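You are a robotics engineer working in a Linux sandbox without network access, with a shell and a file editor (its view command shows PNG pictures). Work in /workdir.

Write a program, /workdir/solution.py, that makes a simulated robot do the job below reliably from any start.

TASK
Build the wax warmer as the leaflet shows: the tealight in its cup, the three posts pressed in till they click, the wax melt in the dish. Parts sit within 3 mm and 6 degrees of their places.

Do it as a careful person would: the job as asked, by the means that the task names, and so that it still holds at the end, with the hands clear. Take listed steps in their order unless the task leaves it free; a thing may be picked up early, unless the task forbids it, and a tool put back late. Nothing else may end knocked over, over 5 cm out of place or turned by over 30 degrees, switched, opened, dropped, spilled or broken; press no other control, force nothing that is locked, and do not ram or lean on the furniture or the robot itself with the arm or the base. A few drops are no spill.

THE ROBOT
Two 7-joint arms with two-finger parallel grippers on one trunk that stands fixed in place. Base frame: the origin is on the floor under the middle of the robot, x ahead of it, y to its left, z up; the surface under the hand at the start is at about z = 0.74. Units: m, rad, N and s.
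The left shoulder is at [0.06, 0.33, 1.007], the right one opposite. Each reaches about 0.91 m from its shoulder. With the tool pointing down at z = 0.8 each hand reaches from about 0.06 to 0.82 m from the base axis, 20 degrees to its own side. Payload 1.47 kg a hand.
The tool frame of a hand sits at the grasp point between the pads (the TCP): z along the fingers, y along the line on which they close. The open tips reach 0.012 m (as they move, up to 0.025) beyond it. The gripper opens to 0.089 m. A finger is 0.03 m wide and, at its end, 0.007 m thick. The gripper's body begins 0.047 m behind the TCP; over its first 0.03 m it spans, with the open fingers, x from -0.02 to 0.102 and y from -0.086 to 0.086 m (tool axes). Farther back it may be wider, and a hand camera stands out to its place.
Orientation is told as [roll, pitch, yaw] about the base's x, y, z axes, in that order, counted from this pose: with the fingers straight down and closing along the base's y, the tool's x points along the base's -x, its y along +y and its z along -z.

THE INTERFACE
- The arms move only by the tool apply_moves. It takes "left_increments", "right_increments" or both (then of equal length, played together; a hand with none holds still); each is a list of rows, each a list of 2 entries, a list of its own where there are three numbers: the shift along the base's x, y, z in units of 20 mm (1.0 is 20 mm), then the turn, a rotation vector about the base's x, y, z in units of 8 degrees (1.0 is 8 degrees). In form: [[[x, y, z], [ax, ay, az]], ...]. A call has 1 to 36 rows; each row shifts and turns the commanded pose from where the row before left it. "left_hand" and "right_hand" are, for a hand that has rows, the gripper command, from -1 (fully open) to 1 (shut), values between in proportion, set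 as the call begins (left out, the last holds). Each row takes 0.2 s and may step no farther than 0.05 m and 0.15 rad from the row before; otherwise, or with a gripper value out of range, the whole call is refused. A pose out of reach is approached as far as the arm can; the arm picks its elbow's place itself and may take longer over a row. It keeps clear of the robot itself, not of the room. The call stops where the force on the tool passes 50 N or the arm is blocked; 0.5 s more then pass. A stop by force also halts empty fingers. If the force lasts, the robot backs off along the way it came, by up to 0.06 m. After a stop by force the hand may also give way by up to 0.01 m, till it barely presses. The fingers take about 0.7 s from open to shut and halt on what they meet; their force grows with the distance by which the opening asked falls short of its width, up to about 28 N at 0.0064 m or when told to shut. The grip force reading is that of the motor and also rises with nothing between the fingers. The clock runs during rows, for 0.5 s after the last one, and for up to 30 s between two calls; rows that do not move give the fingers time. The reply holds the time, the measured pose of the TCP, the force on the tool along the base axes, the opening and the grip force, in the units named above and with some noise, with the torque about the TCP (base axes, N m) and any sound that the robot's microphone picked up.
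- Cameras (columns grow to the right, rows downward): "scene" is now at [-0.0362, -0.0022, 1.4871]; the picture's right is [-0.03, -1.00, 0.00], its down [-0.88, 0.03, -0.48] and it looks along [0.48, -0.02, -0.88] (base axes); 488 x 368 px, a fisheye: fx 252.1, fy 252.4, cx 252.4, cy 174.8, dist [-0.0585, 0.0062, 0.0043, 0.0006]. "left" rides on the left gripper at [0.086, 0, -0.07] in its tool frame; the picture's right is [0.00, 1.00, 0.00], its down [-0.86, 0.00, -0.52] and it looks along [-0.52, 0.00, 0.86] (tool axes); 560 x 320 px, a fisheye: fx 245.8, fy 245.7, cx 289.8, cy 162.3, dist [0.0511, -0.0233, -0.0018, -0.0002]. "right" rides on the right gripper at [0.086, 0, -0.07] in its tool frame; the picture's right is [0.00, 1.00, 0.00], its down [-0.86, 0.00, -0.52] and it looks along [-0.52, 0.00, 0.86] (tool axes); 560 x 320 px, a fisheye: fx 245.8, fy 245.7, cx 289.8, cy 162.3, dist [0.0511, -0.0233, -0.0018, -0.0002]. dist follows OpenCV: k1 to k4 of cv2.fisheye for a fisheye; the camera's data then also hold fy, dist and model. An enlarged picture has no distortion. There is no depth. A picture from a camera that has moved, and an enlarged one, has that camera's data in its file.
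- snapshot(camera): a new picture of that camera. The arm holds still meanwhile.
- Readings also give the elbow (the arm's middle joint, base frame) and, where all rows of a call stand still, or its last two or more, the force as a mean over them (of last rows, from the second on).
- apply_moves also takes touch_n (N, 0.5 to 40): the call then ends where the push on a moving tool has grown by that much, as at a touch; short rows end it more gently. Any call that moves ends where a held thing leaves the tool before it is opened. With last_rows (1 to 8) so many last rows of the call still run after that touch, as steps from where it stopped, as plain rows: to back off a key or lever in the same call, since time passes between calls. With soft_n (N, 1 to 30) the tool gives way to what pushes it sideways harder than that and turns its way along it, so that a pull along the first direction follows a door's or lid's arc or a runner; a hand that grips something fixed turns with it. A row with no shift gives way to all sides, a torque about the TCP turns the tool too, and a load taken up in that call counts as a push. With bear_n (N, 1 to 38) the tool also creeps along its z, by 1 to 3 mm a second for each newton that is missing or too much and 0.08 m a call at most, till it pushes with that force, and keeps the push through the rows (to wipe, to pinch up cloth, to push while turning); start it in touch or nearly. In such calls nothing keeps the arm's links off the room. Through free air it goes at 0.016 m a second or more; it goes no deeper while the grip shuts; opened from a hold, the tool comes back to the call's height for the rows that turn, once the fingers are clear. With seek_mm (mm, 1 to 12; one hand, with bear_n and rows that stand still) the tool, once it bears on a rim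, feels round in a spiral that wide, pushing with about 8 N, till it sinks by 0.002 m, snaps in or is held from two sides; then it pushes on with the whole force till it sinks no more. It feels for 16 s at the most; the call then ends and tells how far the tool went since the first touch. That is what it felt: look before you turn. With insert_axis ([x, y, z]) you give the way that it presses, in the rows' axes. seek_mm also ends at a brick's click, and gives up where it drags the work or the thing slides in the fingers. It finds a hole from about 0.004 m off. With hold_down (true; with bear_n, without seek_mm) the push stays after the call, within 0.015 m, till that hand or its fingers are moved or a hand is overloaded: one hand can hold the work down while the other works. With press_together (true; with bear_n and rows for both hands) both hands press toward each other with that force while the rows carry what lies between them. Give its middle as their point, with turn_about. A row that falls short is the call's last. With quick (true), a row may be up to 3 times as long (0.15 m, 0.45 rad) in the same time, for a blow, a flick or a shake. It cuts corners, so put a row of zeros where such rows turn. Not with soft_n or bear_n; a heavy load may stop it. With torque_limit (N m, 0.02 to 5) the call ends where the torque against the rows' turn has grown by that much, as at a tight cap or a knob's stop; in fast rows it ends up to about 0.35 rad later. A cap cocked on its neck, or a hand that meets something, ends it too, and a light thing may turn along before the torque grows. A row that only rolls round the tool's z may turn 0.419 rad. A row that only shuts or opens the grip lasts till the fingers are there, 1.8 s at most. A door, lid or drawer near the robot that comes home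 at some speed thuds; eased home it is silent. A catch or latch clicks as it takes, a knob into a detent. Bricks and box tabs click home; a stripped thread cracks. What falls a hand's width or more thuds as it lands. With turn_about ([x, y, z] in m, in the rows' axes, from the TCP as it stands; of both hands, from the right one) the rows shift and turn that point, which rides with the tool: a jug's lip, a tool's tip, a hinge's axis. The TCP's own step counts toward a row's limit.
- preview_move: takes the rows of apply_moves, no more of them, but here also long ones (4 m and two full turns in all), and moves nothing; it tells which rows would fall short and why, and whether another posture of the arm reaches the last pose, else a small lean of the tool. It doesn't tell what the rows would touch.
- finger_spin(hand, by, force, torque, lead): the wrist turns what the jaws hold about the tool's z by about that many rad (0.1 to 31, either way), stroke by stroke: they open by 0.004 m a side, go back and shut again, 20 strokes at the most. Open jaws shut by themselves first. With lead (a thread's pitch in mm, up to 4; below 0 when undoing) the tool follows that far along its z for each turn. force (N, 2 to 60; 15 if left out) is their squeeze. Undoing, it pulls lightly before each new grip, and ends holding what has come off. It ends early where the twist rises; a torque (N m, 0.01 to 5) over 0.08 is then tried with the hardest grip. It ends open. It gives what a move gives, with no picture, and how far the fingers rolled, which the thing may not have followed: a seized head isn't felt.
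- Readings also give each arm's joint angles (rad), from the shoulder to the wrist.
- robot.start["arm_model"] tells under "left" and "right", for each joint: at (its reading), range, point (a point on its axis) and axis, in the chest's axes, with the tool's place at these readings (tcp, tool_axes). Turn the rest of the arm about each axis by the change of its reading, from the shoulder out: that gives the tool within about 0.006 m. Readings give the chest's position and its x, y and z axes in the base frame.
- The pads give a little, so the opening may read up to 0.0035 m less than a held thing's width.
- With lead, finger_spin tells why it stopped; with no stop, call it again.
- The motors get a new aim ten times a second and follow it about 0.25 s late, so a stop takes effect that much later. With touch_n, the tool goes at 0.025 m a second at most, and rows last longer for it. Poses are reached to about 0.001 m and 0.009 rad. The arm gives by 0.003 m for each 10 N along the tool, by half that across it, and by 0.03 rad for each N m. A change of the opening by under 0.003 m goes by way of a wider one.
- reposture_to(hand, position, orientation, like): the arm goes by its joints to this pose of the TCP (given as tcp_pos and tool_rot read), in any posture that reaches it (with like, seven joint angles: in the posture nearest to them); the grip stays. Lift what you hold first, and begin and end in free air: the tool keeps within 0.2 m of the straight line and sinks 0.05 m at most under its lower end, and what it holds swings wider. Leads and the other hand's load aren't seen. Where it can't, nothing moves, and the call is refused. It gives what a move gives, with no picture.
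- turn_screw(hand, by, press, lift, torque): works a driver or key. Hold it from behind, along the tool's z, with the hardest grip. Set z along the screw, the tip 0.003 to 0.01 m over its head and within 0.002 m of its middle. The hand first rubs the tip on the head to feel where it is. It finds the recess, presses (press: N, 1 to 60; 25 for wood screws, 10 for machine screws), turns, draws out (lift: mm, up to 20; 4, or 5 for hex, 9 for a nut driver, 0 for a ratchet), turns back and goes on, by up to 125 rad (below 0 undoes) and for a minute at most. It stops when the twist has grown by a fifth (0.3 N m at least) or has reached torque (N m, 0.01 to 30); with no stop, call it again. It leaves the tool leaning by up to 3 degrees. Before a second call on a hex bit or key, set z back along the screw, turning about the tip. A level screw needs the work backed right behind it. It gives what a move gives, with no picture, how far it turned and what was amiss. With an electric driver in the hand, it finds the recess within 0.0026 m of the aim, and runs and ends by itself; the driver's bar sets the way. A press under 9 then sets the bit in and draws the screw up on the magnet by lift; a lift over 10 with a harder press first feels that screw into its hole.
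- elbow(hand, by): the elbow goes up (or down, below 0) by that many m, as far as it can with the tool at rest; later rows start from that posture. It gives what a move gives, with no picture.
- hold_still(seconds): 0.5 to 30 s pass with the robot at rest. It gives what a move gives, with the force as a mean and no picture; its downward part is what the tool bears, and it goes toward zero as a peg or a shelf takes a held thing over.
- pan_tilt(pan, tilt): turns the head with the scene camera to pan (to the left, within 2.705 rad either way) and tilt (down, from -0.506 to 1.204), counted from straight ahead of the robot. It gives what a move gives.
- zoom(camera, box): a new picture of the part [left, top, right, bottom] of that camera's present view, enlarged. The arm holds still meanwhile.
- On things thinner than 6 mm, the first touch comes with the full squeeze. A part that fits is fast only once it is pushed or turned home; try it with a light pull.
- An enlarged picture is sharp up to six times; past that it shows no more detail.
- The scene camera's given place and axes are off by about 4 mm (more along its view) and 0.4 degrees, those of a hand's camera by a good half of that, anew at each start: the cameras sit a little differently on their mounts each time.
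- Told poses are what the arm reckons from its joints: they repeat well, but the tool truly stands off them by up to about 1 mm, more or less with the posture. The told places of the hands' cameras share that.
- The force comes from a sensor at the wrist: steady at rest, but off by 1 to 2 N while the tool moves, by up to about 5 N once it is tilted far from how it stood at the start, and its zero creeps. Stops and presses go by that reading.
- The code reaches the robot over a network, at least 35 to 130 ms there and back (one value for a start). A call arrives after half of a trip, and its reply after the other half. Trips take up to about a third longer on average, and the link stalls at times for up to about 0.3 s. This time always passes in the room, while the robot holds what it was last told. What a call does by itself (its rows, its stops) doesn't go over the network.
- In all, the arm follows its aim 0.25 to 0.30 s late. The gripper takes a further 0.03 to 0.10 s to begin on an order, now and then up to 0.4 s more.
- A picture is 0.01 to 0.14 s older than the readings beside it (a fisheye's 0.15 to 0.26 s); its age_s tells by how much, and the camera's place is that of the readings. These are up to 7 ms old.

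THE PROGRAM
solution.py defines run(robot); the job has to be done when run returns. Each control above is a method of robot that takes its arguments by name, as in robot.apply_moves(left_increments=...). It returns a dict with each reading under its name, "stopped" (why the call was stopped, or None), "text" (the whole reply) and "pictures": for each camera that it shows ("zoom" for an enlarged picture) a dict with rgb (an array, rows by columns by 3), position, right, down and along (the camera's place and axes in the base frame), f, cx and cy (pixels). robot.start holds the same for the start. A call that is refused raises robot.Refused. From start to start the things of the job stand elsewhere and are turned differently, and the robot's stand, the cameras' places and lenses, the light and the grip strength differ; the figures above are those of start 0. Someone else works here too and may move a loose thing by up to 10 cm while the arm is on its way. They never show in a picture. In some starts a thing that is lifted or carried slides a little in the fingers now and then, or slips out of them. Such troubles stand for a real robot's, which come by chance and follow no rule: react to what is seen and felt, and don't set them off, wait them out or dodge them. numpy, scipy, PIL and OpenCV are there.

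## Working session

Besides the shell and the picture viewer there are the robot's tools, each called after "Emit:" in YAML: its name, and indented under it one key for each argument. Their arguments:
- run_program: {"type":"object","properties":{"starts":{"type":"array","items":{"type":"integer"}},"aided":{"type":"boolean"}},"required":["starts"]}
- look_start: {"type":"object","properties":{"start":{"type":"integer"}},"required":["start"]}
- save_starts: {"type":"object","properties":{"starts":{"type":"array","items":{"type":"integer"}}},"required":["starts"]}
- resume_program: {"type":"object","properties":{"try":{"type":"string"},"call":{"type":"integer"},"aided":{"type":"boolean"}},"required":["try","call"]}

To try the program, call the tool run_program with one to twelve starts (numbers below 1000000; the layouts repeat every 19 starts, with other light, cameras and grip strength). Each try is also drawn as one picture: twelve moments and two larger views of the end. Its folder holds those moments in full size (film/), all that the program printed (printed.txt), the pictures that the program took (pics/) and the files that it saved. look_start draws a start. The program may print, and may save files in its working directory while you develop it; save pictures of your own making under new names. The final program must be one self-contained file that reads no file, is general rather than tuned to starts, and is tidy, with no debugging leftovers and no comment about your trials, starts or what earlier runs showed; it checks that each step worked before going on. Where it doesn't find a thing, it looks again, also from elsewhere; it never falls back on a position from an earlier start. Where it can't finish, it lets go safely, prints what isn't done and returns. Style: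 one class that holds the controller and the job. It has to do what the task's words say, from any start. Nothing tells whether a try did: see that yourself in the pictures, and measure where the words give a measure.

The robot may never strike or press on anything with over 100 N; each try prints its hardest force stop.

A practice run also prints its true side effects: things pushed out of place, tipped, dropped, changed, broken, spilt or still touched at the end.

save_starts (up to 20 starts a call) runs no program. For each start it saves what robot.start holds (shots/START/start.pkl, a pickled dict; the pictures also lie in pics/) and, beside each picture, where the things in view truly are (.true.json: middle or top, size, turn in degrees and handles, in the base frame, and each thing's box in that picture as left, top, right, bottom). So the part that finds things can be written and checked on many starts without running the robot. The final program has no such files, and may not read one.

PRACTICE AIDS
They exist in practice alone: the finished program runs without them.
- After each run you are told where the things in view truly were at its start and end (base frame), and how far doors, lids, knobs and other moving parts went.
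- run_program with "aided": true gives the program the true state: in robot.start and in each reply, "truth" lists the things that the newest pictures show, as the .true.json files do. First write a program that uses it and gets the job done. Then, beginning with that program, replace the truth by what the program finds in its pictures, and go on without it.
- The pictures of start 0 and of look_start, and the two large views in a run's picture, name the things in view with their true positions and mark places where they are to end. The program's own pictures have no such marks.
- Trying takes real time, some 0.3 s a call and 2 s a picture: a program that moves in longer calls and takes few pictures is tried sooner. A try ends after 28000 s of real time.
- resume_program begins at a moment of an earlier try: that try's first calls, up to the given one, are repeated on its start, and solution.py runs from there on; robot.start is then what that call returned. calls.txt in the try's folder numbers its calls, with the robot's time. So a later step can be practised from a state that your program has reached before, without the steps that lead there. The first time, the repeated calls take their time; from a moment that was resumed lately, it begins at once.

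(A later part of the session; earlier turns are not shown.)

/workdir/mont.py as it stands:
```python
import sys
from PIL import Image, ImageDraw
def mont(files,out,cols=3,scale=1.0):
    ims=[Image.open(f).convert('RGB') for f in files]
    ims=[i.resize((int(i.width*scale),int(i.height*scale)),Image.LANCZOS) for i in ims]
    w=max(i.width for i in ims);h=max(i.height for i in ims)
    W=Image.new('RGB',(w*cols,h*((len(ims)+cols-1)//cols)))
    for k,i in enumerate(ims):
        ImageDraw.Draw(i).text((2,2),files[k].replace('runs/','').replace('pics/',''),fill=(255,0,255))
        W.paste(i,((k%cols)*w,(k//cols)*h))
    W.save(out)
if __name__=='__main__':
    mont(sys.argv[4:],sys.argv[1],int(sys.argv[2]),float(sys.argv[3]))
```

View /workdir/pics/m.png

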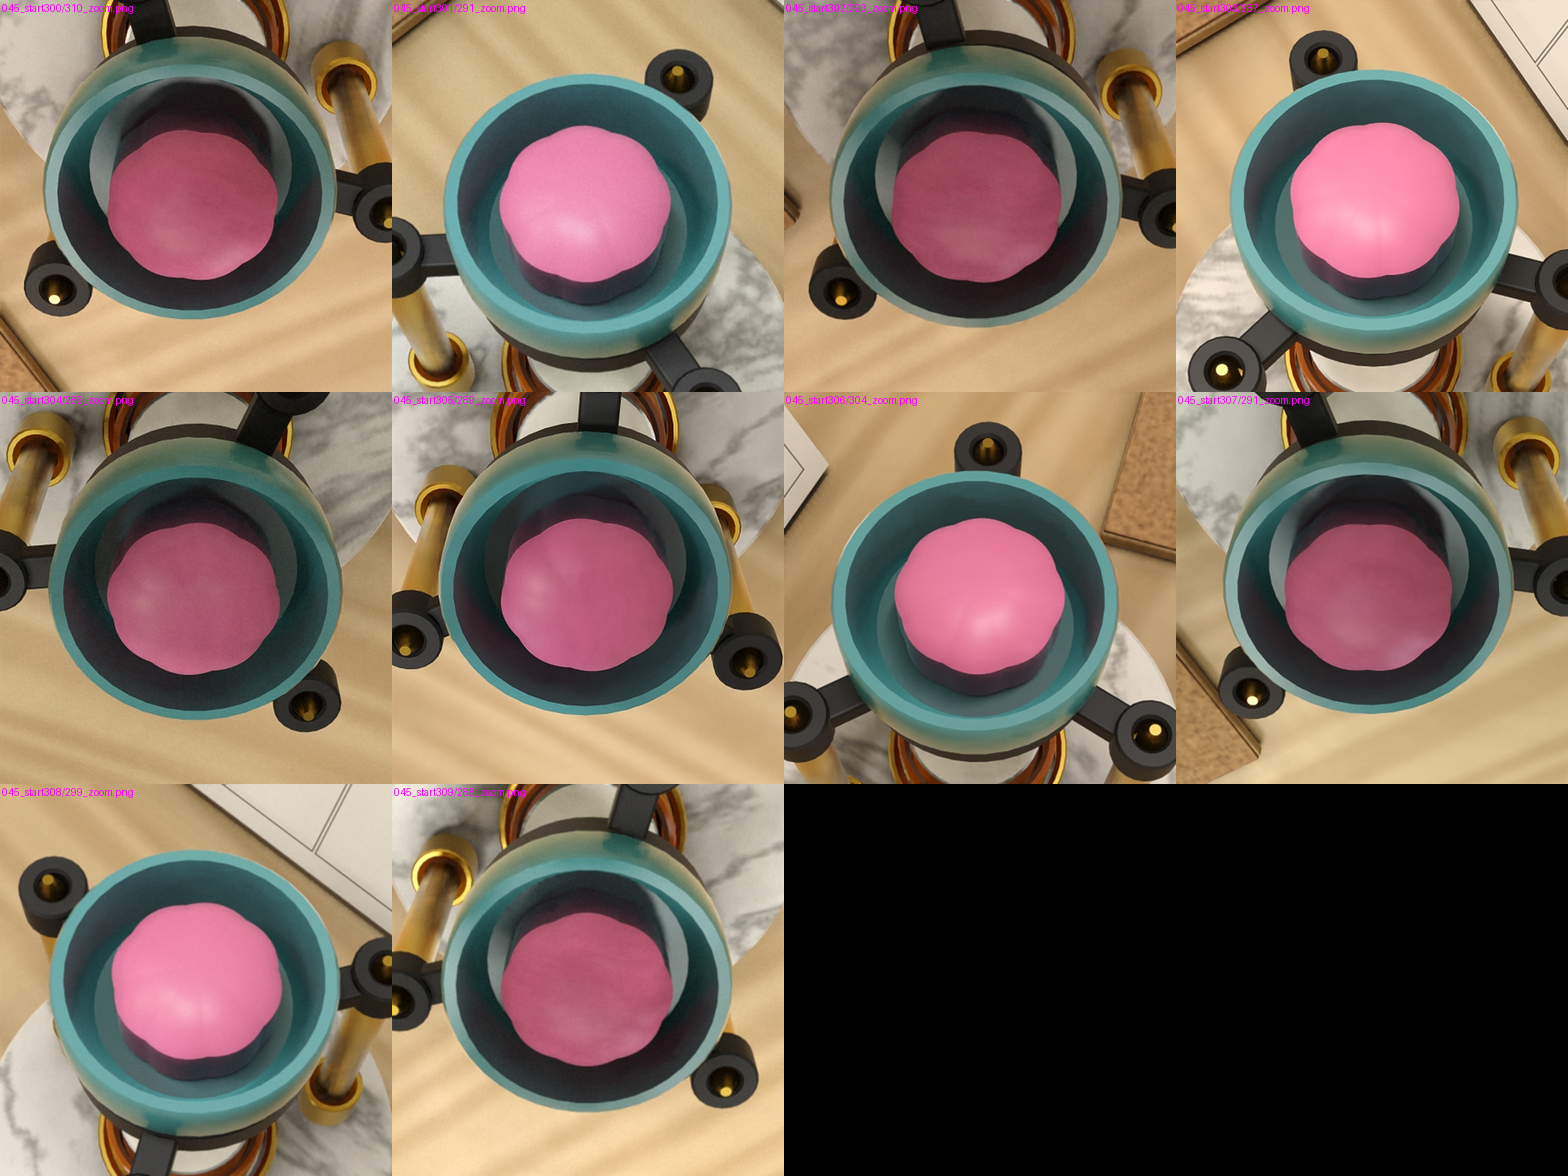

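Emit:
run_program:
  starts: [310,311,312,313,314,315,316,317,318,319]

```text
start 310: the program ran to its end; ended at 509 s after 265 calls; force stops 0; side effects: none; picture: runs/046_start310/film.png
truly, at the start (base frame, m): warmer base middle [0.582, -0.036, 0.76], turned 106.0 degrees; amber candle cup middle [0.711, -0.236, 0.756], turned 138.0 degrees; white tealight middle [0.642, -0.397, 0.757], turned 90.0 degrees; three-armed ring middle [0.614, 0.192, 0.754], turned 174.0 degrees; melt dish middle [0.557, -0.181, 0.758], turned 135.0 degrees; flower wax melt middle [0.418, -0.191, 0.749], turned 78.0 degrees; brass post middle [0.687, 0.215, 0.794], turned 90.0 degrees; brass post middle [0.687, 0.155, 0.794], turned 90.0 degrees; brass post middle [0.687, 0.095, 0.794], turned 90.0 degrees; teal t-shirt middle [0.623, 0.484, 0.79], its own corners (two of the hem, then the upper outer ends) [[0.722, 0.441, 0.746], [0.69, 0.46, 0.745], [0.72, 0.524, 0.775], [0.72, 0.509, 0.748]], the middle of its top edge [0.565, 0.506, 0.822], 12% lying open; washing basket middle [0.62, 0.49, 0.782], turned -90.0 degrees; dish board middle [0.625, -0.285, 0.744], turned -90.0 degrees
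truly, at the end (base frame, m): warmer base middle [0.582, -0.036, 0.76], turned 106.0 degrees; amber candle cup middle [0.582, -0.036, 0.773], turned 139.0 degrees; white tealight middle [0.583, -0.036, 0.782], turned 121.0 degrees; three-armed ring middle [0.572, -0.039, 0.849], turned 106.0 degrees; melt dish middle [0.583, -0.036, 0.859], turned 150.0 degrees; flower wax melt middle [0.583, -0.036, 0.867], turned 91.0 degrees; brass post middle [0.54, -0.049, 0.812], turned 61.0 degrees; brass post middle [0.592, 0.006, 0.812], turned 76.0 degrees; brass post middle [0.614, -0.067, 0.812], turned 76.0 degrees; teal t-shirt middle [0.623, 0.484, 0.79], its own corners (two of the hem, then the upper outer ends) [[0.722, 0.441, 0.746], [0.69, 0.46, 0.745], [0.72, 0.524, 0.775], [0.72, 0.509, 0.748]], the middle of its top edge [0.565, 0.506, 0.822], 12% lying open; washing basket middle [0.62, 0.49, 0.782], turned -90.0 degrees; dish board middle [0.625, -0.285, 0.744], turned -90.0 degrees; folded teal t-shirt middle [0.679, -0.629, 0.769], turned -89.0 degrees; folded teal t-shirt middle [0.696, -0.624, 0.749], turned -91.0 degrees; post board middle [0.625, 0.155, 0.754], turned -90.0 degrees
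The wax warmer is built and all three posts clicked.

start 311: the program ran to its end; ended at 472 s after 254 calls; force stops 0; side effects: none; picture: runs/046_start311/film.png
truly, at the start (base frame, m): warmer base middle [0.572, 0.077, 0.76], turned -97.0 degrees; amber candle cup middle [0.557, -0.094, 0.756], turned -76.0 degrees; white tealight middle [0.528, -0.224, 0.761], turned 46.0 degrees; three-armed ring middle [0.385, 0.19, 0.745], turned 77.0 degrees; melt dish middle [0.396, -0.051, 0.752], turned 149.0 degrees; flower wax melt middle [0.439, -0.132, 0.749], turned 44.0 degrees; brass post middle [0.637, 0.365, 0.794], turned 90.0 degrees; brass post middle [0.637, 0.305, 0.794], turned 90.0 degrees; brass post middle [0.637, 0.245, 0.794], turned 90.0 degrees; dish board middle [0.575, -0.135, 0.744], turned -90.0 degrees; teal t-shirt middle [0.573, 0.634, 0.79], its own corners (two of the hem, then the upper outer ends) [[0.673, 0.591, 0.746], [0.64, 0.609, 0.745], [0.67, 0.674, 0.775], [0.67, 0.659, 0.748]], the middle of its top edge [0.515, 0.656, 0.822], 12% lying open; washing basket middle [0.57, 0.64, 0.782], turned -90.0 degrees
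truly, at the end (base frame, m): warmer base middle [0.572, 0.077, 0.76], turned -96.0 degrees; amber candle cup middle [0.572, 0.077, 0.773], turned -67.0 degrees; white tealight middle [0.572, 0.077, 0.782], turned 72.0 degrees; three-armed ring middle [0.567, 0.086, 0.849], turned 24.0 degrees; melt dish middle [0.572, 0.076, 0.859], turned 170.0 degrees; flower wax melt middle [0.573, 0.077, 0.867], turned 53.0 degrees; brass post middle [0.545, 0.041, 0.812], turned 53.0 degrees; brass post middle [0.554, 0.117, 0.812], turned 67.0 degrees; brass post middle [0.615, 0.072, 0.812], turned 84.0 degrees; folded teal t-shirt middle [0.629, -0.479, 0.769], turned -89.0 degrees; folded teal t-shirt middle [0.646, -0.474, 0.749], turned -91.0 degrees; post board middle [0.575, 0.305, 0.754], turned -90.0 degrees; teal t-shirt middle [0.573, 0.634, 0.79], its own corners (two of the hem, then the upper outer ends) [[0.673, 0.591, 0.746], [0.64, 0.609, 0.745], [0.67, 0.674, 0.775], [0.67, 0.659, 0.748]], the middle of its top edge [0.515, 0.656, 0.822], 12% lying open; washing basket middle [0.57, 0.64, 0.782], turned -90.0 degrees; dish board middle [0.575, -0.135, 0.744], turned -90.0 degrees
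The wax warmer is built and all three posts clicked.

start 312: the program ran to its end; ended at 712 s after 321 calls; force stops 0; side effects: none; picture: runs/046_start312/film.png
truly, at the start (base frame, m): warmer base middle [0.461, 0.006, 0.76], turned -10.0 degrees; amber candle cup middle [0.643, -0.287, 0.756], turned -172.0 degrees; white tealight middle [0.557, -0.354, 0.761], turned -125.0 degrees; three-armed ring middle [0.499, 0.219, 0.75], turned 62.0 degrees; melt dish middle [0.727, -0.337, 0.761], turned -46.0 degrees; flower wax melt middle [0.67, -0.09, 0.749], turned -131.0 degrees; brass post middle [0.687, 0.265, 0.794], turned 90.0 degrees; brass post middle [0.687, 0.205, 0.794], turned 90.0 degrees; brass post middle [0.687, 0.145, 0.794], turned 90.0 degrees; teal t-shirt middle [0.623, 0.534, 0.79], its own corners (two of the hem, then the upper outer ends) [[0.722, 0.491, 0.746], [0.69, 0.51, 0.745], [0.72, 0.574, 0.775], [0.72, 0.559, 0.748]], the middle of its top edge [0.564, 0.556, 0.822], 12% lying open; washing basket middle [0.62, 0.54, 0.782], turned -90.0 degrees; dish board middle [0.626, -0.279, 0.744], turned -88.0 degrees
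truly, at the end (base frame, m): warmer base middle [0.461, 0.005, 0.76], turned -10.0 degrees; amber candle cup middle [0.461, 0.006, 0.773], turned -136.0 degrees; white tealight middle [0.461, 0.006, 0.782], turned -89.0 degrees; three-armed ring middle [0.463, 0.016, 0.849], turned -10.0 degrees; melt dish middle [0.461, 0.005, 0.859], turned -16.0 degrees; flower wax melt middle [0.461, 0.006, 0.867], turned -115.0 degrees; brass post middle [0.419, -0.009, 0.812], turned -63.0 degrees; brass post middle [0.468, 0.049, 0.812], turned 65.0 degrees; brass post middle [0.494, -0.023, 0.812], turned 64.0 degrees; teal t-shirt middle [0.623, 0.534, 0.79], its own corners (two of the hem, then the upper outer ends) [[0.722, 0.491, 0.746], [0.69, 0.51, 0.745], [0.72, 0.574, 0.775], [0.72, 0.559, 0.748]], the middle of its top edge [0.564, 0.556, 0.822], 12% lying open; washing basket middle [0.62, 0.54, 0.782], turned -90.0 degrees; dish board middle [0.626, -0.279, 0.744], turned -88.0 degrees; folded teal t-shirt middle [0.679, -0.579, 0.769], turned -89.0 degrees; folded teal t-shirt middle [0.696, -0.574, 0.749], turned -91.0 degrees; post board middle [0.625, 0.205, 0.754], turned -90.0 degrees
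Setback: stopped in row 15 (left hand): the held thing left the tool; the commanded pose is now the measured one
The wax warmer is built and all three posts clicked.

start 313: the program ran to its end; ended at 524 s after 269 calls; force stops 0; side effects: none; picture: runs/046_start313/film.png
truly, at the start (base frame, m): warmer base middle [0.656, -0.048, 0.76], turned -106.0 degrees; amber candle cup middle [0.732, -0.296, 0.756], turned -178.0 degrees; white tealight middle [0.739, -0.378, 0.759], turned -54.0 degrees; three-armed ring middle [0.508, 0.102, 0.75], turned -108.0 degrees; melt dish middle [0.527, -0.161, 0.752], turned -107.0 degrees; flower wax melt middle [0.468, -0.372, 0.749], turned 40.0 degrees; brass post middle [0.687, 0.215, 0.794], turned 90.0 degrees; brass post middle [0.687, 0.155, 0.794], turned 90.0 degrees; brass post middle [0.687, 0.095, 0.794], turned 90.0 degrees; teal t-shirt middle [0.623, 0.484, 0.79], its own corners (two of the hem, then the upper outer ends) [[0.722, 0.441, 0.746], [0.69, 0.46, 0.745], [0.72, 0.524, 0.775], [0.72, 0.509, 0.748]], the middle of its top edge [0.565, 0.506, 0.822], 12% lying open; washing basket middle [0.62, 0.49, 0.782], turned -90.0 degrees; dish board middle [0.628, -0.29, 0.744], turned -89.0 degrees
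truly, at the end (base frame, m): warmer base middle [0.656, -0.048, 0.76], turned -106.0 degrees; amber candle cup middle [0.657, -0.048, 0.773], turned -163.0 degrees; white tealight middle [0.657, -0.048, 0.782], turned 3.0 degrees; three-armed ring middle [0.654, -0.038, 0.849], turned 14.0 degrees; melt dish middle [0.658, -0.048, 0.859], turned -93.0 degrees; flower wax melt middle [0.657, -0.049, 0.867], turned 75.0 degrees; brass post middle [0.625, -0.079, 0.812], turned 59.0 degrees; brass post middle [0.646, -0.006, 0.812], turned 74.0 degrees; brass post middle [0.699, -0.06, 0.812], turned 89.0 degrees; teal t-shirt middle [0.623, 0.484, 0.79], its own corners (two of the hem, then the upper outer ends) [[0.722, 0.441, 0.746], [0.69, 0.46, 0.745], [0.72, 0.524, 0.775], [0.72, 0.509, 0.748]], the middle of its top edge [0.565, 0.506, 0.822], 12% lying open; washing basket middle [0.62, 0.49, 0.782], turned -90.0 degrees; dish board middle [0.628, -0.29, 0.744], turned -89.0 degrees; folded teal t-shirt middle [0.679, -0.629, 0.769], turned -89.0 degrees; folded teal t-shirt middle [0.696, -0.624, 0.749], turned -91.0 degrees; post board middle [0.625, 0.155, 0.754], turned -90.0 degrees
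Setback: stopped in row 18 (right hand): the held thing left the tool; the commanded pose is now the measured one
The wax warmer is built and all three posts clicked.

start 314: the program ran to its end; ended at 510 s after 266 calls; force stops 0; side effects: none; picture: runs/046_start314/film.png
truly, at the start (base frame, m): warmer base middle [0.702, -0.071, 0.76], turned -17.0 degrees; amber candle cup middle [0.523, -0.046, 0.747], turned -129.0 degrees; white tealight middle [0.629, -0.302, 0.761], turned 71.0 degrees; three-armed ring middle [0.593, 0.167, 0.754], turned 178.0 degrees; melt dish middle [0.761, -0.362, 0.761], turned -80.0 degrees; flower wax melt middle [0.673, -0.417, 0.749], turned -88.0 degrees; brass post middle [0.737, 0.215, 0.794], turned 90.0 degrees; brass post middle [0.737, 0.155, 0.794], turned 90.0 degrees; brass post middle [0.737, 0.095, 0.794], turned 90.0 degrees; teal t-shirt middle [0.673, 0.484, 0.79], its own corners (two of the hem, then the upper outer ends) [[0.772, 0.441, 0.746], [0.74, 0.46, 0.745], [0.77, 0.524, 0.775], [0.77, 0.509, 0.748]], the middle of its top edge [0.615, 0.506, 0.822], 12% lying open; dish board middle [0.675, -0.285, 0.744], turned -90.0 degrees; washing basket middle [0.67, 0.49, 0.782], turned -90.0 degrees
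truly, at the end (base frame, m): warmer base middle [0.702, -0.071, 0.76], turned -17.0 degrees; amber candle cup middle [0.702, -0.071, 0.773], turned -126.0 degrees; white tealight middle [0.702, -0.071, 0.782], turned 100.0 degrees; three-armed ring middle [0.691, -0.074, 0.849], turned 103.0 degrees; melt dish middle [0.702, -0.071, 0.859], turned -51.0 degrees; flower wax melt middle [0.702, -0.071, 0.867], turned -47.0 degrees; brass post middle [0.659, -0.081, 0.812], turned 73.0 degrees; brass post middle [0.715, -0.029, 0.812], turned 73.0 degrees; brass post middle [0.732, -0.103, 0.812], turned 73.0 degrees; teal t-shirt middle [0.673, 0.484, 0.79], its own corners (two of the hem, then the upper outer ends) [[0.772, 0.441, 0.746], [0.74, 0.46, 0.745], [0.77, 0.524, 0.775], [0.77, 0.509, 0.748]], the middle of its top edge [0.615, 0.506, 0.822], 12% lying open; washing basket middle [0.67, 0.49, 0.782], turned -90.0 degrees; dish board middle [0.675, -0.285, 0.744], turned -90.0 degrees; folded teal t-shirt middle [0.729, -0.629, 0.769], turned -89.0 degrees
Setback: the cup has moved
The wax warmer is built and all three posts clicked.

start 315: the program ran to its end; ended at 480 s after 253 calls; force stops 0; side effects: none; picture: runs/046_start315/film.png
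truly, at the start (base frame, m): warmer base middle [0.615, -0.03, 0.76], turned -85.0 degrees; amber candle cup middle [0.729, -0.114, 0.747], turned 13.0 degrees; white tealight middle [0.641, -0.169, 0.761], turned -31.0 degrees; three-armed ring middle [0.485, -0.057, 0.745], turned -94.0 degrees; melt dish middle [0.667, -0.242, 0.761], turned 10.0 degrees; flower wax melt middle [0.591, -0.367, 0.749], turned -20.0 degrees; brass post middle [0.687, 0.265, 0.794], turned 90.0 degrees; brass post middle [0.687, 0.205, 0.794], turned 90.0 degrees; brass post middle [0.687, 0.145, 0.794], turned 90.0 degrees; post board middle [0.625, 0.205, 0.754], turned -90.0 degrees; dish board middle [0.625, -0.235, 0.744], turned -90.0 degrees; teal t-shirt middle [0.623, 0.534, 0.79], its own corners (two of the hem, then the upper outer ends) [[0.722, 0.491, 0.746], [0.69, 0.51, 0.745], [0.72, 0.574, 0.775], [0.72, 0.559, 0.748]], the middle of its top edge [0.564, 0.556, 0.822], 12% lying open; washing basket middle [0.62, 0.54, 0.782], turned -90.0 degrees
truly, at the end (base frame, m): warmer base middle [0.615, -0.03, 0.76], turned -85.0 degrees; amber candle cup middle [0.615, -0.029, 0.773], turned 32.0 degrees; white tealight middle [0.616, -0.029, 0.782], turned -12.0 degrees; three-armed ring middle [0.626, -0.029, 0.849], turned -85.0 degrees; melt dish middle [0.616, -0.029, 0.859], turned 30.0 degrees; flower wax melt middle [0.616, -0.029, 0.867], turned 20.0 degrees; brass post middle [0.59, 0.007, 0.812], turned 65.0 degrees; brass post middle [0.596, -0.069, 0.812], turned 65.0 degrees; brass post middle [0.659, -0.026, 0.812], turned 65.0 degrees; teal t-shirt middle [0.623, 0.534, 0.79], its own corners (two of the hem, then the upper outer ends) [[0.722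, 0.491, 0.746], [0.69, 0.51, 0.745], [0.72, 0.574, 0.775], [0.72, 0.559, 0.748]], the middle of its top edge [0.564, 0.556, 0.822], 12% lying open; washing basket middle [0.62, 0.54, 0.782], turned -90.0 degrees; folded teal t-shirt middle [0.679, -0.579, 0.769], turned -89.0 degrees; dish board middle [0.625, -0.235, 0.744], turned -90.0 degrees; folded teal t-shirt middle [0.696, -0.574, 0.749], turned -91.0 degrees; post board middle [0.625, 0.205, 0.754], turned -90.0 degrees
The wax warmer is built and all three posts clicked.

start 316: the program ran to its end; ended at 479 s after 259 calls; force stops 0; side effects: none; picture: runs/046_start316/film.png
truly, at the start (base frame, m): warmer base middle [0.581, -0.082, 0.76], turned -88.0 degrees; amber candle cup middle [0.55, -0.236, 0.755], turned -34.0 degrees; white tealight middle [0.63, -0.461, 0.752], turned 118.0 degrees; three-armed ring middle [0.404, -0.071, 0.745], turned 31.0 degrees; melt dish middle [0.504, -0.321, 0.761], turned -6.0 degrees; flower wax melt middle [0.388, -0.216, 0.749], turned -96.0 degrees; brass post middle [0.637, 0.165, 0.794], turned 90.0 degrees; brass post middle [0.637, 0.105, 0.794], turned 90.0 degrees; brass post middle [0.637, 0.045, 0.794], turned 90.0 degrees; post board middle [0.575, 0.105, 0.754], turned -90.0 degrees; teal t-shirt middle [0.573, 0.434, 0.79], its own corners (two of the hem, then the upper outer ends) [[0.672, 0.391, 0.746], [0.64, 0.41, 0.745], [0.67, 0.474, 0.775], [0.67, 0.459, 0.748]], the middle of its top edge [0.515, 0.456, 0.822], 12% lying open; dish board middle [0.575, -0.335, 0.744], turned -90.0 degrees; washing basket middle [0.57, 0.44, 0.782], turned -90.0 degrees
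truly, at the end (base frame, m): warmer base middle [0.581, -0.082, 0.76], turned -88.0 degrees; amber candle cup middle [0.582, -0.082, 0.773], turned -21.0 degrees; white tealight middle [0.583, -0.081, 0.782], turned -176.0 degrees; three-armed ring middle [0.576, -0.072, 0.849], turned 32.0 degrees; melt dish middle [0.583, -0.081, 0.859], turned 23.0 degrees; flower wax melt middle [0.582, -0.082, 0.867], turned -104.0 degrees; brass post middle [0.558, -0.045, 0.812], turned 62.0 degrees; brass post middle [0.561, -0.121, 0.812], turned 67.0 degrees; brass post middle [0.625, -0.08, 0.812], turned 77.0 degrees; teal t-shirt middle [0.573, 0.434, 0.79], its own corners (two of the hem, then the upper outer ends) [[0.672, 0.391, 0.746], [0.64, 0.41, 0.745], [0.67, 0.474, 0.775], [0.67, 0.459, 0.748]], the middle of its top edge [0.515, 0.456, 0.822], 12% lying open; washing basket middle [0.57, 0.44, 0.782], turned -90.0 degrees; dish board middle [0.575, -0.335, 0.744], turned -90.0 degrees; folded teal t-shirt middle [0.629, -0.679, 0.769], turned -89.0 degrees; folded teal t-shirt middle [0.646, -0.674, 0.749], turned -91.0 degrees
The wax warmer is built and all three posts clicked.

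start 317: the program ran to its end; ended at 498 s after 257 calls; force stops 0; side effects: none; picture: runs/046_start317/film.png
truly, at the start (base frame, m): warmer base middle [0.587, 0.001, 0.76], turned 172.0 degrees; amber candle cup middle [0.368, -0.327, 0.747], turned 73.0 degrees; white tealight middle [0.536, -0.246, 0.761], turned 56.0 degrees; three-armed ring middle [0.382, 0.122, 0.745], turned -31.0 degrees; melt dish middle [0.615, -0.142, 0.761], turned 22.0 degrees; flower wax melt middle [0.461, -0.205, 0.754], turned 58.0 degrees; brass post middle [0.637, 0.265, 0.794], turned 90.0 degrees; brass post middle [0.637, 0.205, 0.794], turned 90.0 degrees; brass post middle [0.637, 0.145, 0.794], turned 90.0 degrees; post board middle [0.575, 0.205, 0.754], turned -90.0 degrees; dish board middle [0.575, -0.235, 0.744], turned -90.0 degrees
truly, at the end (base frame, m): warmer base middle [0.587, 0.001, 0.76], turned 171.0 degrees; amber candle cup middle [0.587, 0.002, 0.773], turned 50.0 degrees; white tealight middle [0.588, 0.002, 0.782], turned 70.0 degrees; three-armed ring middle [0.598, 0.005, 0.849], turned -68.0 degrees; melt dish middle [0.588, 0.001, 0.859], turned 44.0 degrees; flower wax melt middle [0.589, 0.001, 0.867], turned 6.0 degrees; brass post middle [0.553, 0.029, 0.812], turned 51.0 degrees; brass post middle [0.581, -0.042, 0.812], turned 66.0 degrees; brass post middle [0.628, 0.018, 0.812], turned 82.0 degrees; teal t-shirt middle [0.573, 0.534, 0.79], its own corners (two of the hem, then the upper outer ends) [[0.672, 0.491, 0.746], [0.64, 0.51, 0.745], [0.67, 0.574, 0.775], [0.67, 0.559, 0.748]], the middle of its top edge [0.514, 0.556, 0.822], 12% lying open; washing basket middle [0.57, 0.54, 0.782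], turned -90.0 degrees; folded teal t-shirt middle [0.629, -0.579, 0.769], turned -89.0 degrees; folded teal t-shirt middle [0.646, -0.574, 0.749], turned -91.0 degrees; dish board middle [0.575, -0.235, 0.744], turned -90.0 degrees; post board middle [0.575, 0.205, 0.754], turned -90.0 degrees
The wax warmer is built and all three posts clicked.

start 318: the program ran to its end; ended at 473 s after 251 calls; force stops 0; side effects: none; picture: runs/046_start318/film.png
truly, at the start (base frame, m): warmer base middle [0.471, -0.079, 0.76], turned -177.0 degrees; amber candle cup middle [0.629, -0.28, 0.756], turned -28.0 degrees; white tealight middle [0.527, -0.26, 0.761], turned 17.0 degrees; three-armed ring middle [0.392, 0.156, 0.748], turned 18.0 degrees; melt dish middle [0.39, -0.362, 0.752], turned 93.0 degrees; flower wax melt middle [0.583, -0.143, 0.749], turned -47.0 degrees; brass post middle [0.576, 0.214, 0.794], turned 101.0 degrees; brass post middle [0.587, 0.155, 0.794], turned 101.0 degrees; brass post middle [0.598, 0.096, 0.794], turned 101.0 degrees; post board middle [0.526, 0.144, 0.754], turned -79.0 degrees; dish board middle [0.579, -0.289, 0.744], turned -88.0 degrees; wax warmer leaflet middle [0.81, 0.071, 0.873], turned -105.0 degrees; teal t-shirt middle [0.573, 0.484, 0.79], its own corners (two of the hem, then the upper outer ends) [[0.672, 0.441, 0.746], [0.64, 0.46, 0.745], [0.67, 0.524, 0.775], [0.67, 0.509, 0.748]], the middle of its top edge [0.515, 0.506, 0.822], 12% lying open
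truly, at the end (base frame, m): warmer base middle [0.471, -0.079, 0.76], turned -176.0 degrees; amber candle cup middle [0.471, -0.078, 0.773], turned -11.0 degrees; white tealight middle [0.472, -0.079, 0.782], turned 36.0 degrees; three-armed ring middle [0.481, -0.073, 0.849], turned -57.0 degrees; melt dish middle [0.472, -0.079, 0.859], turned 126.0 degrees; flower wax melt middle [0.472, -0.079, 0.867], turned -27.0 degrees; brass post middle [0.432, -0.059, 0.812], turned 74.0 degrees; brass post middle [0.474, -0.123, 0.812], turned 72.0 degrees; brass post middle [0.508, -0.055, 0.812], turned 89.0 degrees; teal t-shirt middle [0.573, 0.484, 0.79], its own corners (two of the hem, then the upper outer ends) [[0.672, 0.441, 0.746], [0.64, 0.46, 0.745], [0.67, 0.524, 0.775], [0.67, 0.509, 0.748]], the middle of its top edge [0.515, 0.506, 0.822], 12% lying open; washing basket middle [0.57, 0.49, 0.782], turned -90.0 degrees; dish board middle [0.579, -0.289, 0.744], turned -88.0 degrees; folded teal t-shirt middle [0.629, -0.629, 0.769], turned -89.0 degrees; folded teal t-shirt middle [0.646, -0.624, 0.749], turned -91.0 degrees; post board middle [0.526, 0.144, 0.754], turned -79.0 degrees
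The wax warmer is built and all three posts clicked.

start 319: the program ran to its end; ended at 478 s after 256 calls; force stops 0; side effects: none; picture: runs/046_start319/film.png
truly, at the start (base frame, m): warmer base middle [0.598, 0.042, 0.76], turned -103.0 degrees; amber candle cup middle [0.478, -0.204, 0.756], turned -9.0 degrees; white tealight middle [0.474, 0.005, 0.752], turned 172.0 degrees; three-armed ring middle [0.513, 0.339, 0.754], turned -89.0 degrees; melt dish middle [0.666, -0.237, 0.761], turned -103.0 degrees; flower wax melt middle [0.559, -0.185, 0.758], turned -122.0 degrees; brass post middle [0.637, 0.315, 0.794], turned 90.0 degrees; brass post middle [0.637, 0.255, 0.794], turned 90.0 degrees; brass post middle [0.637, 0.195, 0.794], turned 90.0 degrees; dish board middle [0.575, -0.185, 0.744], turned -90.0 degrees; post board middle [0.575, 0.255, 0.754], turned -90.0 degrees
truly, at the end (base frame, m): warmer base middle [0.599, 0.041, 0.76], turned -103.0 degrees; amber candle cup middle [0.599, 0.041, 0.773], turned 8.0 degrees; white tealight middle [0.599, 0.041, 0.782], turned -174.0 degrees; three-armed ring middle [0.61, 0.039, 0.849], turned -103.0 degrees; melt dish middle [0.599, 0.041, 0.859], turned -87.0 degrees; flower wax melt middle [0.599, 0.041, 0.867], turned -88.0 degrees; brass post middle [0.569, 0.009, 0.812], turned 62.0 degrees; brass post middle [0.585, 0.083, 0.812], turned 62.0 degrees; brass post middle [0.641, 0.032, 0.812], turned 77.0 degrees; teal t-shirt middle [0.573, 0.584, 0.79], its own corners (two of the hem, then the upper outer ends) [[0.672, 0.541, 0.746], [0.64, 0.56, 0.745], [0.67, 0.624, 0.775], [0.67, 0.609, 0.748]], the middle of its top edge [0.514, 0.606,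 0.822], 12% lying open; folded teal t-shirt middle [0.629, -0.529, 0.769], turned -89.0 degrees; washing basket middle [0.57, 0.59, 0.782], turned -90.0 degrees; folded teal t-shirt middle [0.646, -0.524, 0.749], turned -91.0 degrees; post board middle [0.575, 0.255, 0.754], turned -90.0 degrees; dish board middle [0.575, -0.185, 0.744], turned -90.0 degrees
The wax warmer is built and all three posts clicked.
```

```bash
cd /workdir && for s in 312 313; do echo == $s; cat runs/046_start$s/printed.txt; grep -n -i -E "left the tool|thud|stopped" runs/046_start$s/calls.txt | cut -c1-220 | head -40; head -3 runs/046_start$s/calls.txt | cut -c1-200; done
```

```text
== 312
Setback: stopped in row 15 (left hand): the held thing left the tool; the commanded pose is now the measured one
The wax warmer is built and all three posts clicked.
1 3.9 s reposture_to
2 5.5 s apply_moves
3 5.5 s zoom
== 313
Setback: stopped in row 18 (right hand): the held thing left the tool; the commanded pose is now the measured one
The wax warmer is built and all three posts clicked.
1 3.9 s reposture_to
2 5.5 s apply_moves
3 5.6 s zoom
```

View /workdir/runs/046_start312/film.png

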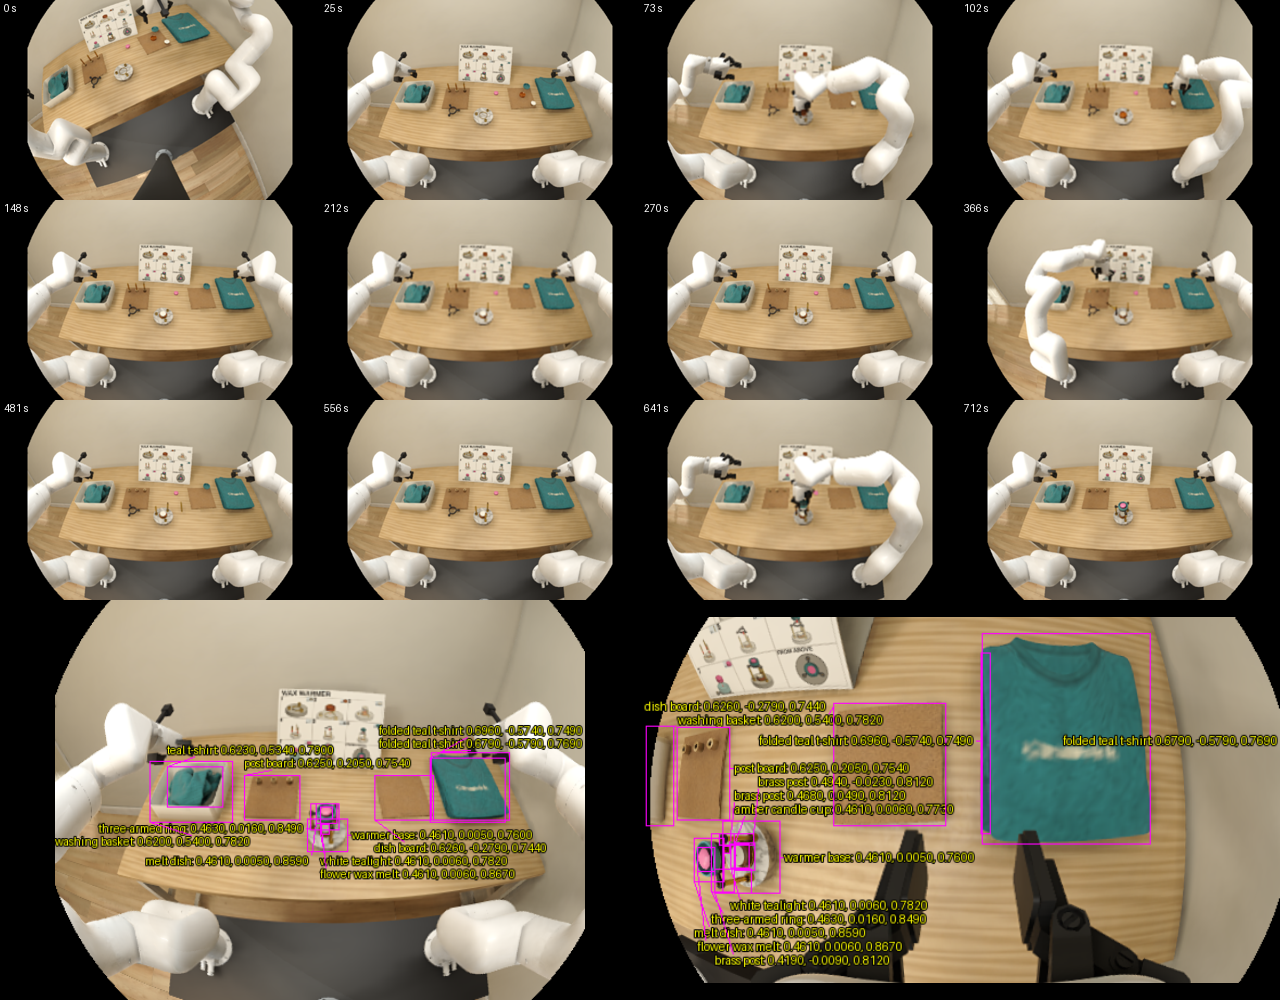

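View /workdir/runs/046_start313/film.png

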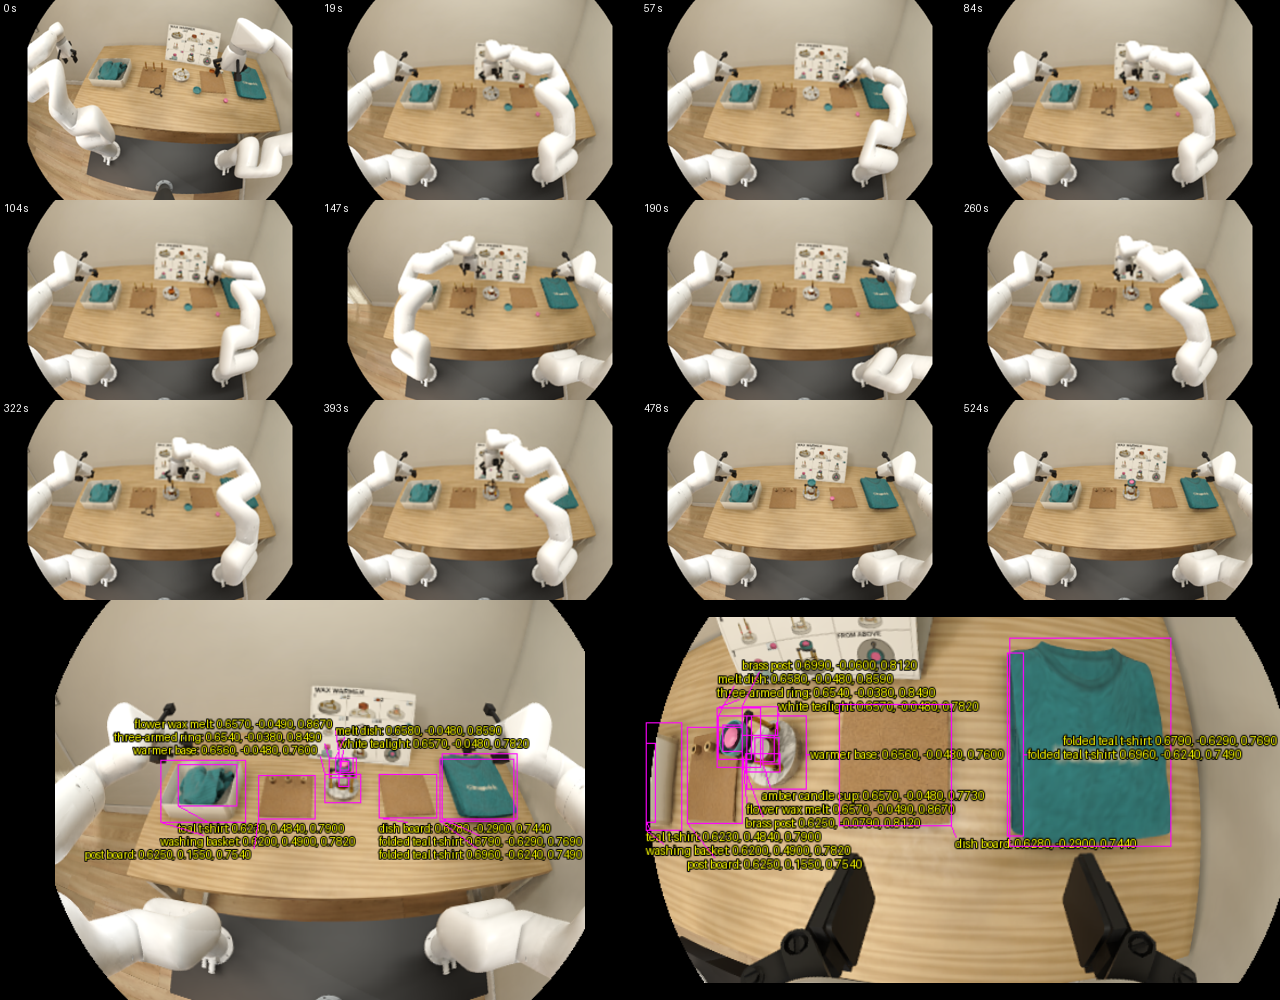

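```bash
cd /workdir && F=$(for n in 0 1 2 3 4 5 6 7 8 9; do ls runs/046_start31$n/pics/*_zoom.png | sort -t/ -k4 -n | tail -1; done) && G=$(ls runs/046_start313/pics/*_zoom.png | sort -t/ -k4 -n | tail -2 | head -1) && H=$(ls runs/046_start312/pics/*_zoom.png | sort -t/ -k4 -n | tail -2 | head -1) && python mont.py pics/m.png 4 0.7 $F $G $H; F=$(ls runs/046_start313/pics/*_zoom.png | sort -t/ -k4 -n | tail -24); python mont.py pics/m2.png 6 0.45 $F; grep -n "def " solution.py | tail -60
```

```text
1025:    def middle(self, part):
1028:    def note_pose(self, part, frame):
1035:    def way_to_base(self, part):
1040:    def is_at_base(self, part):
1043:    def obstacles(self, ignoring=None):
1048:    def floor(self, points):
1052:    def is_clear(self, points, ignoring, margin, floor_margin):
1061:    def is_buried(self, points):
1066:    def route(self, start, goal, body, ignoring=None):
1081:    def zoom(self, camera, frame, middle, radius):
1091:    def hand_view(self, hand, middle, radius):
1100:    def seen_past(self, view, part):
1105:    def without_twins(self, view, part, level=CHART_LEVEL):
1117:    def calibrate_hand_camera(self, hand):
1130:    def scene_views(self):
1137:    def spot(self, part, views, tint, others):
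1157:    def still_there(self, part, views):
1163:    def survey(self, wanted):
1171:    def go_look(self, part, target, distance, unlike=None):
1188:    def inspect(self, part, point, reach=0.03, level=CHART_LEVEL):
1190:        def close_view(middle, margin):
1211:    def leads(self, part):
1234:    def forget_mistaken(self, part):
1241:    def find(self, part):
1248:    def base_in(self, view):
1253:    def measure_base(self, hand):
1263:    def side_view(self, hand, part, middle):
1277:    def measure_grasp(self, hand, part, grasp):
1287:    def placements(self, kind, goal, grasp):
1294:    def fits(self, part, tool, play, strict):
1302:    def plan(self, part, goals, hands):
1331:    def seats_for(self, part):
1337:    def free_places(self, part):
1348:    def can_slide(self, points, slide, part, margin):
1352:    def ways_out(self, part):
1354:        def is_free(slide, after=0.0):
1360:        def grips_at(*shift):
1365:        def drawback(slide):
1375:    def pressing_pose(self, hand, part, slide):
1389:    def lower(self, hand, path, touch, beyond=0.0, step=0.002):
1396:    def pick_up(self, hand, part, grasp):
1416:    def holds(self, hand, part):
1420:    def check_hold(self, hand, part):
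1424:    def carry(self, hand, part, grasp, place):
1437:    def line_up(self, hand, part, plan):
1456:    def push_in(self, hand, part, path):
1466:    def put_down(self, hand, part, plan):
1481:    def let_go(self, hand):
1485:    def put_back(self, hand, part, grasp, origin):
1496:    def bring(self, part):
1520:    def look_at_seat(self, part, seat):
1536:    def press(self, hands, part, slides, force, strokes=1):
1554:    def work_loose(self, hands, part):
1563:    def settle(self, part):
1584:    def get_ready(self):
1603:    def attempt(self, step, *arguments):
1609:    def install(self, part):
1617:    def report(self):
1623:    def build(self):
1633:def run(robot):
```

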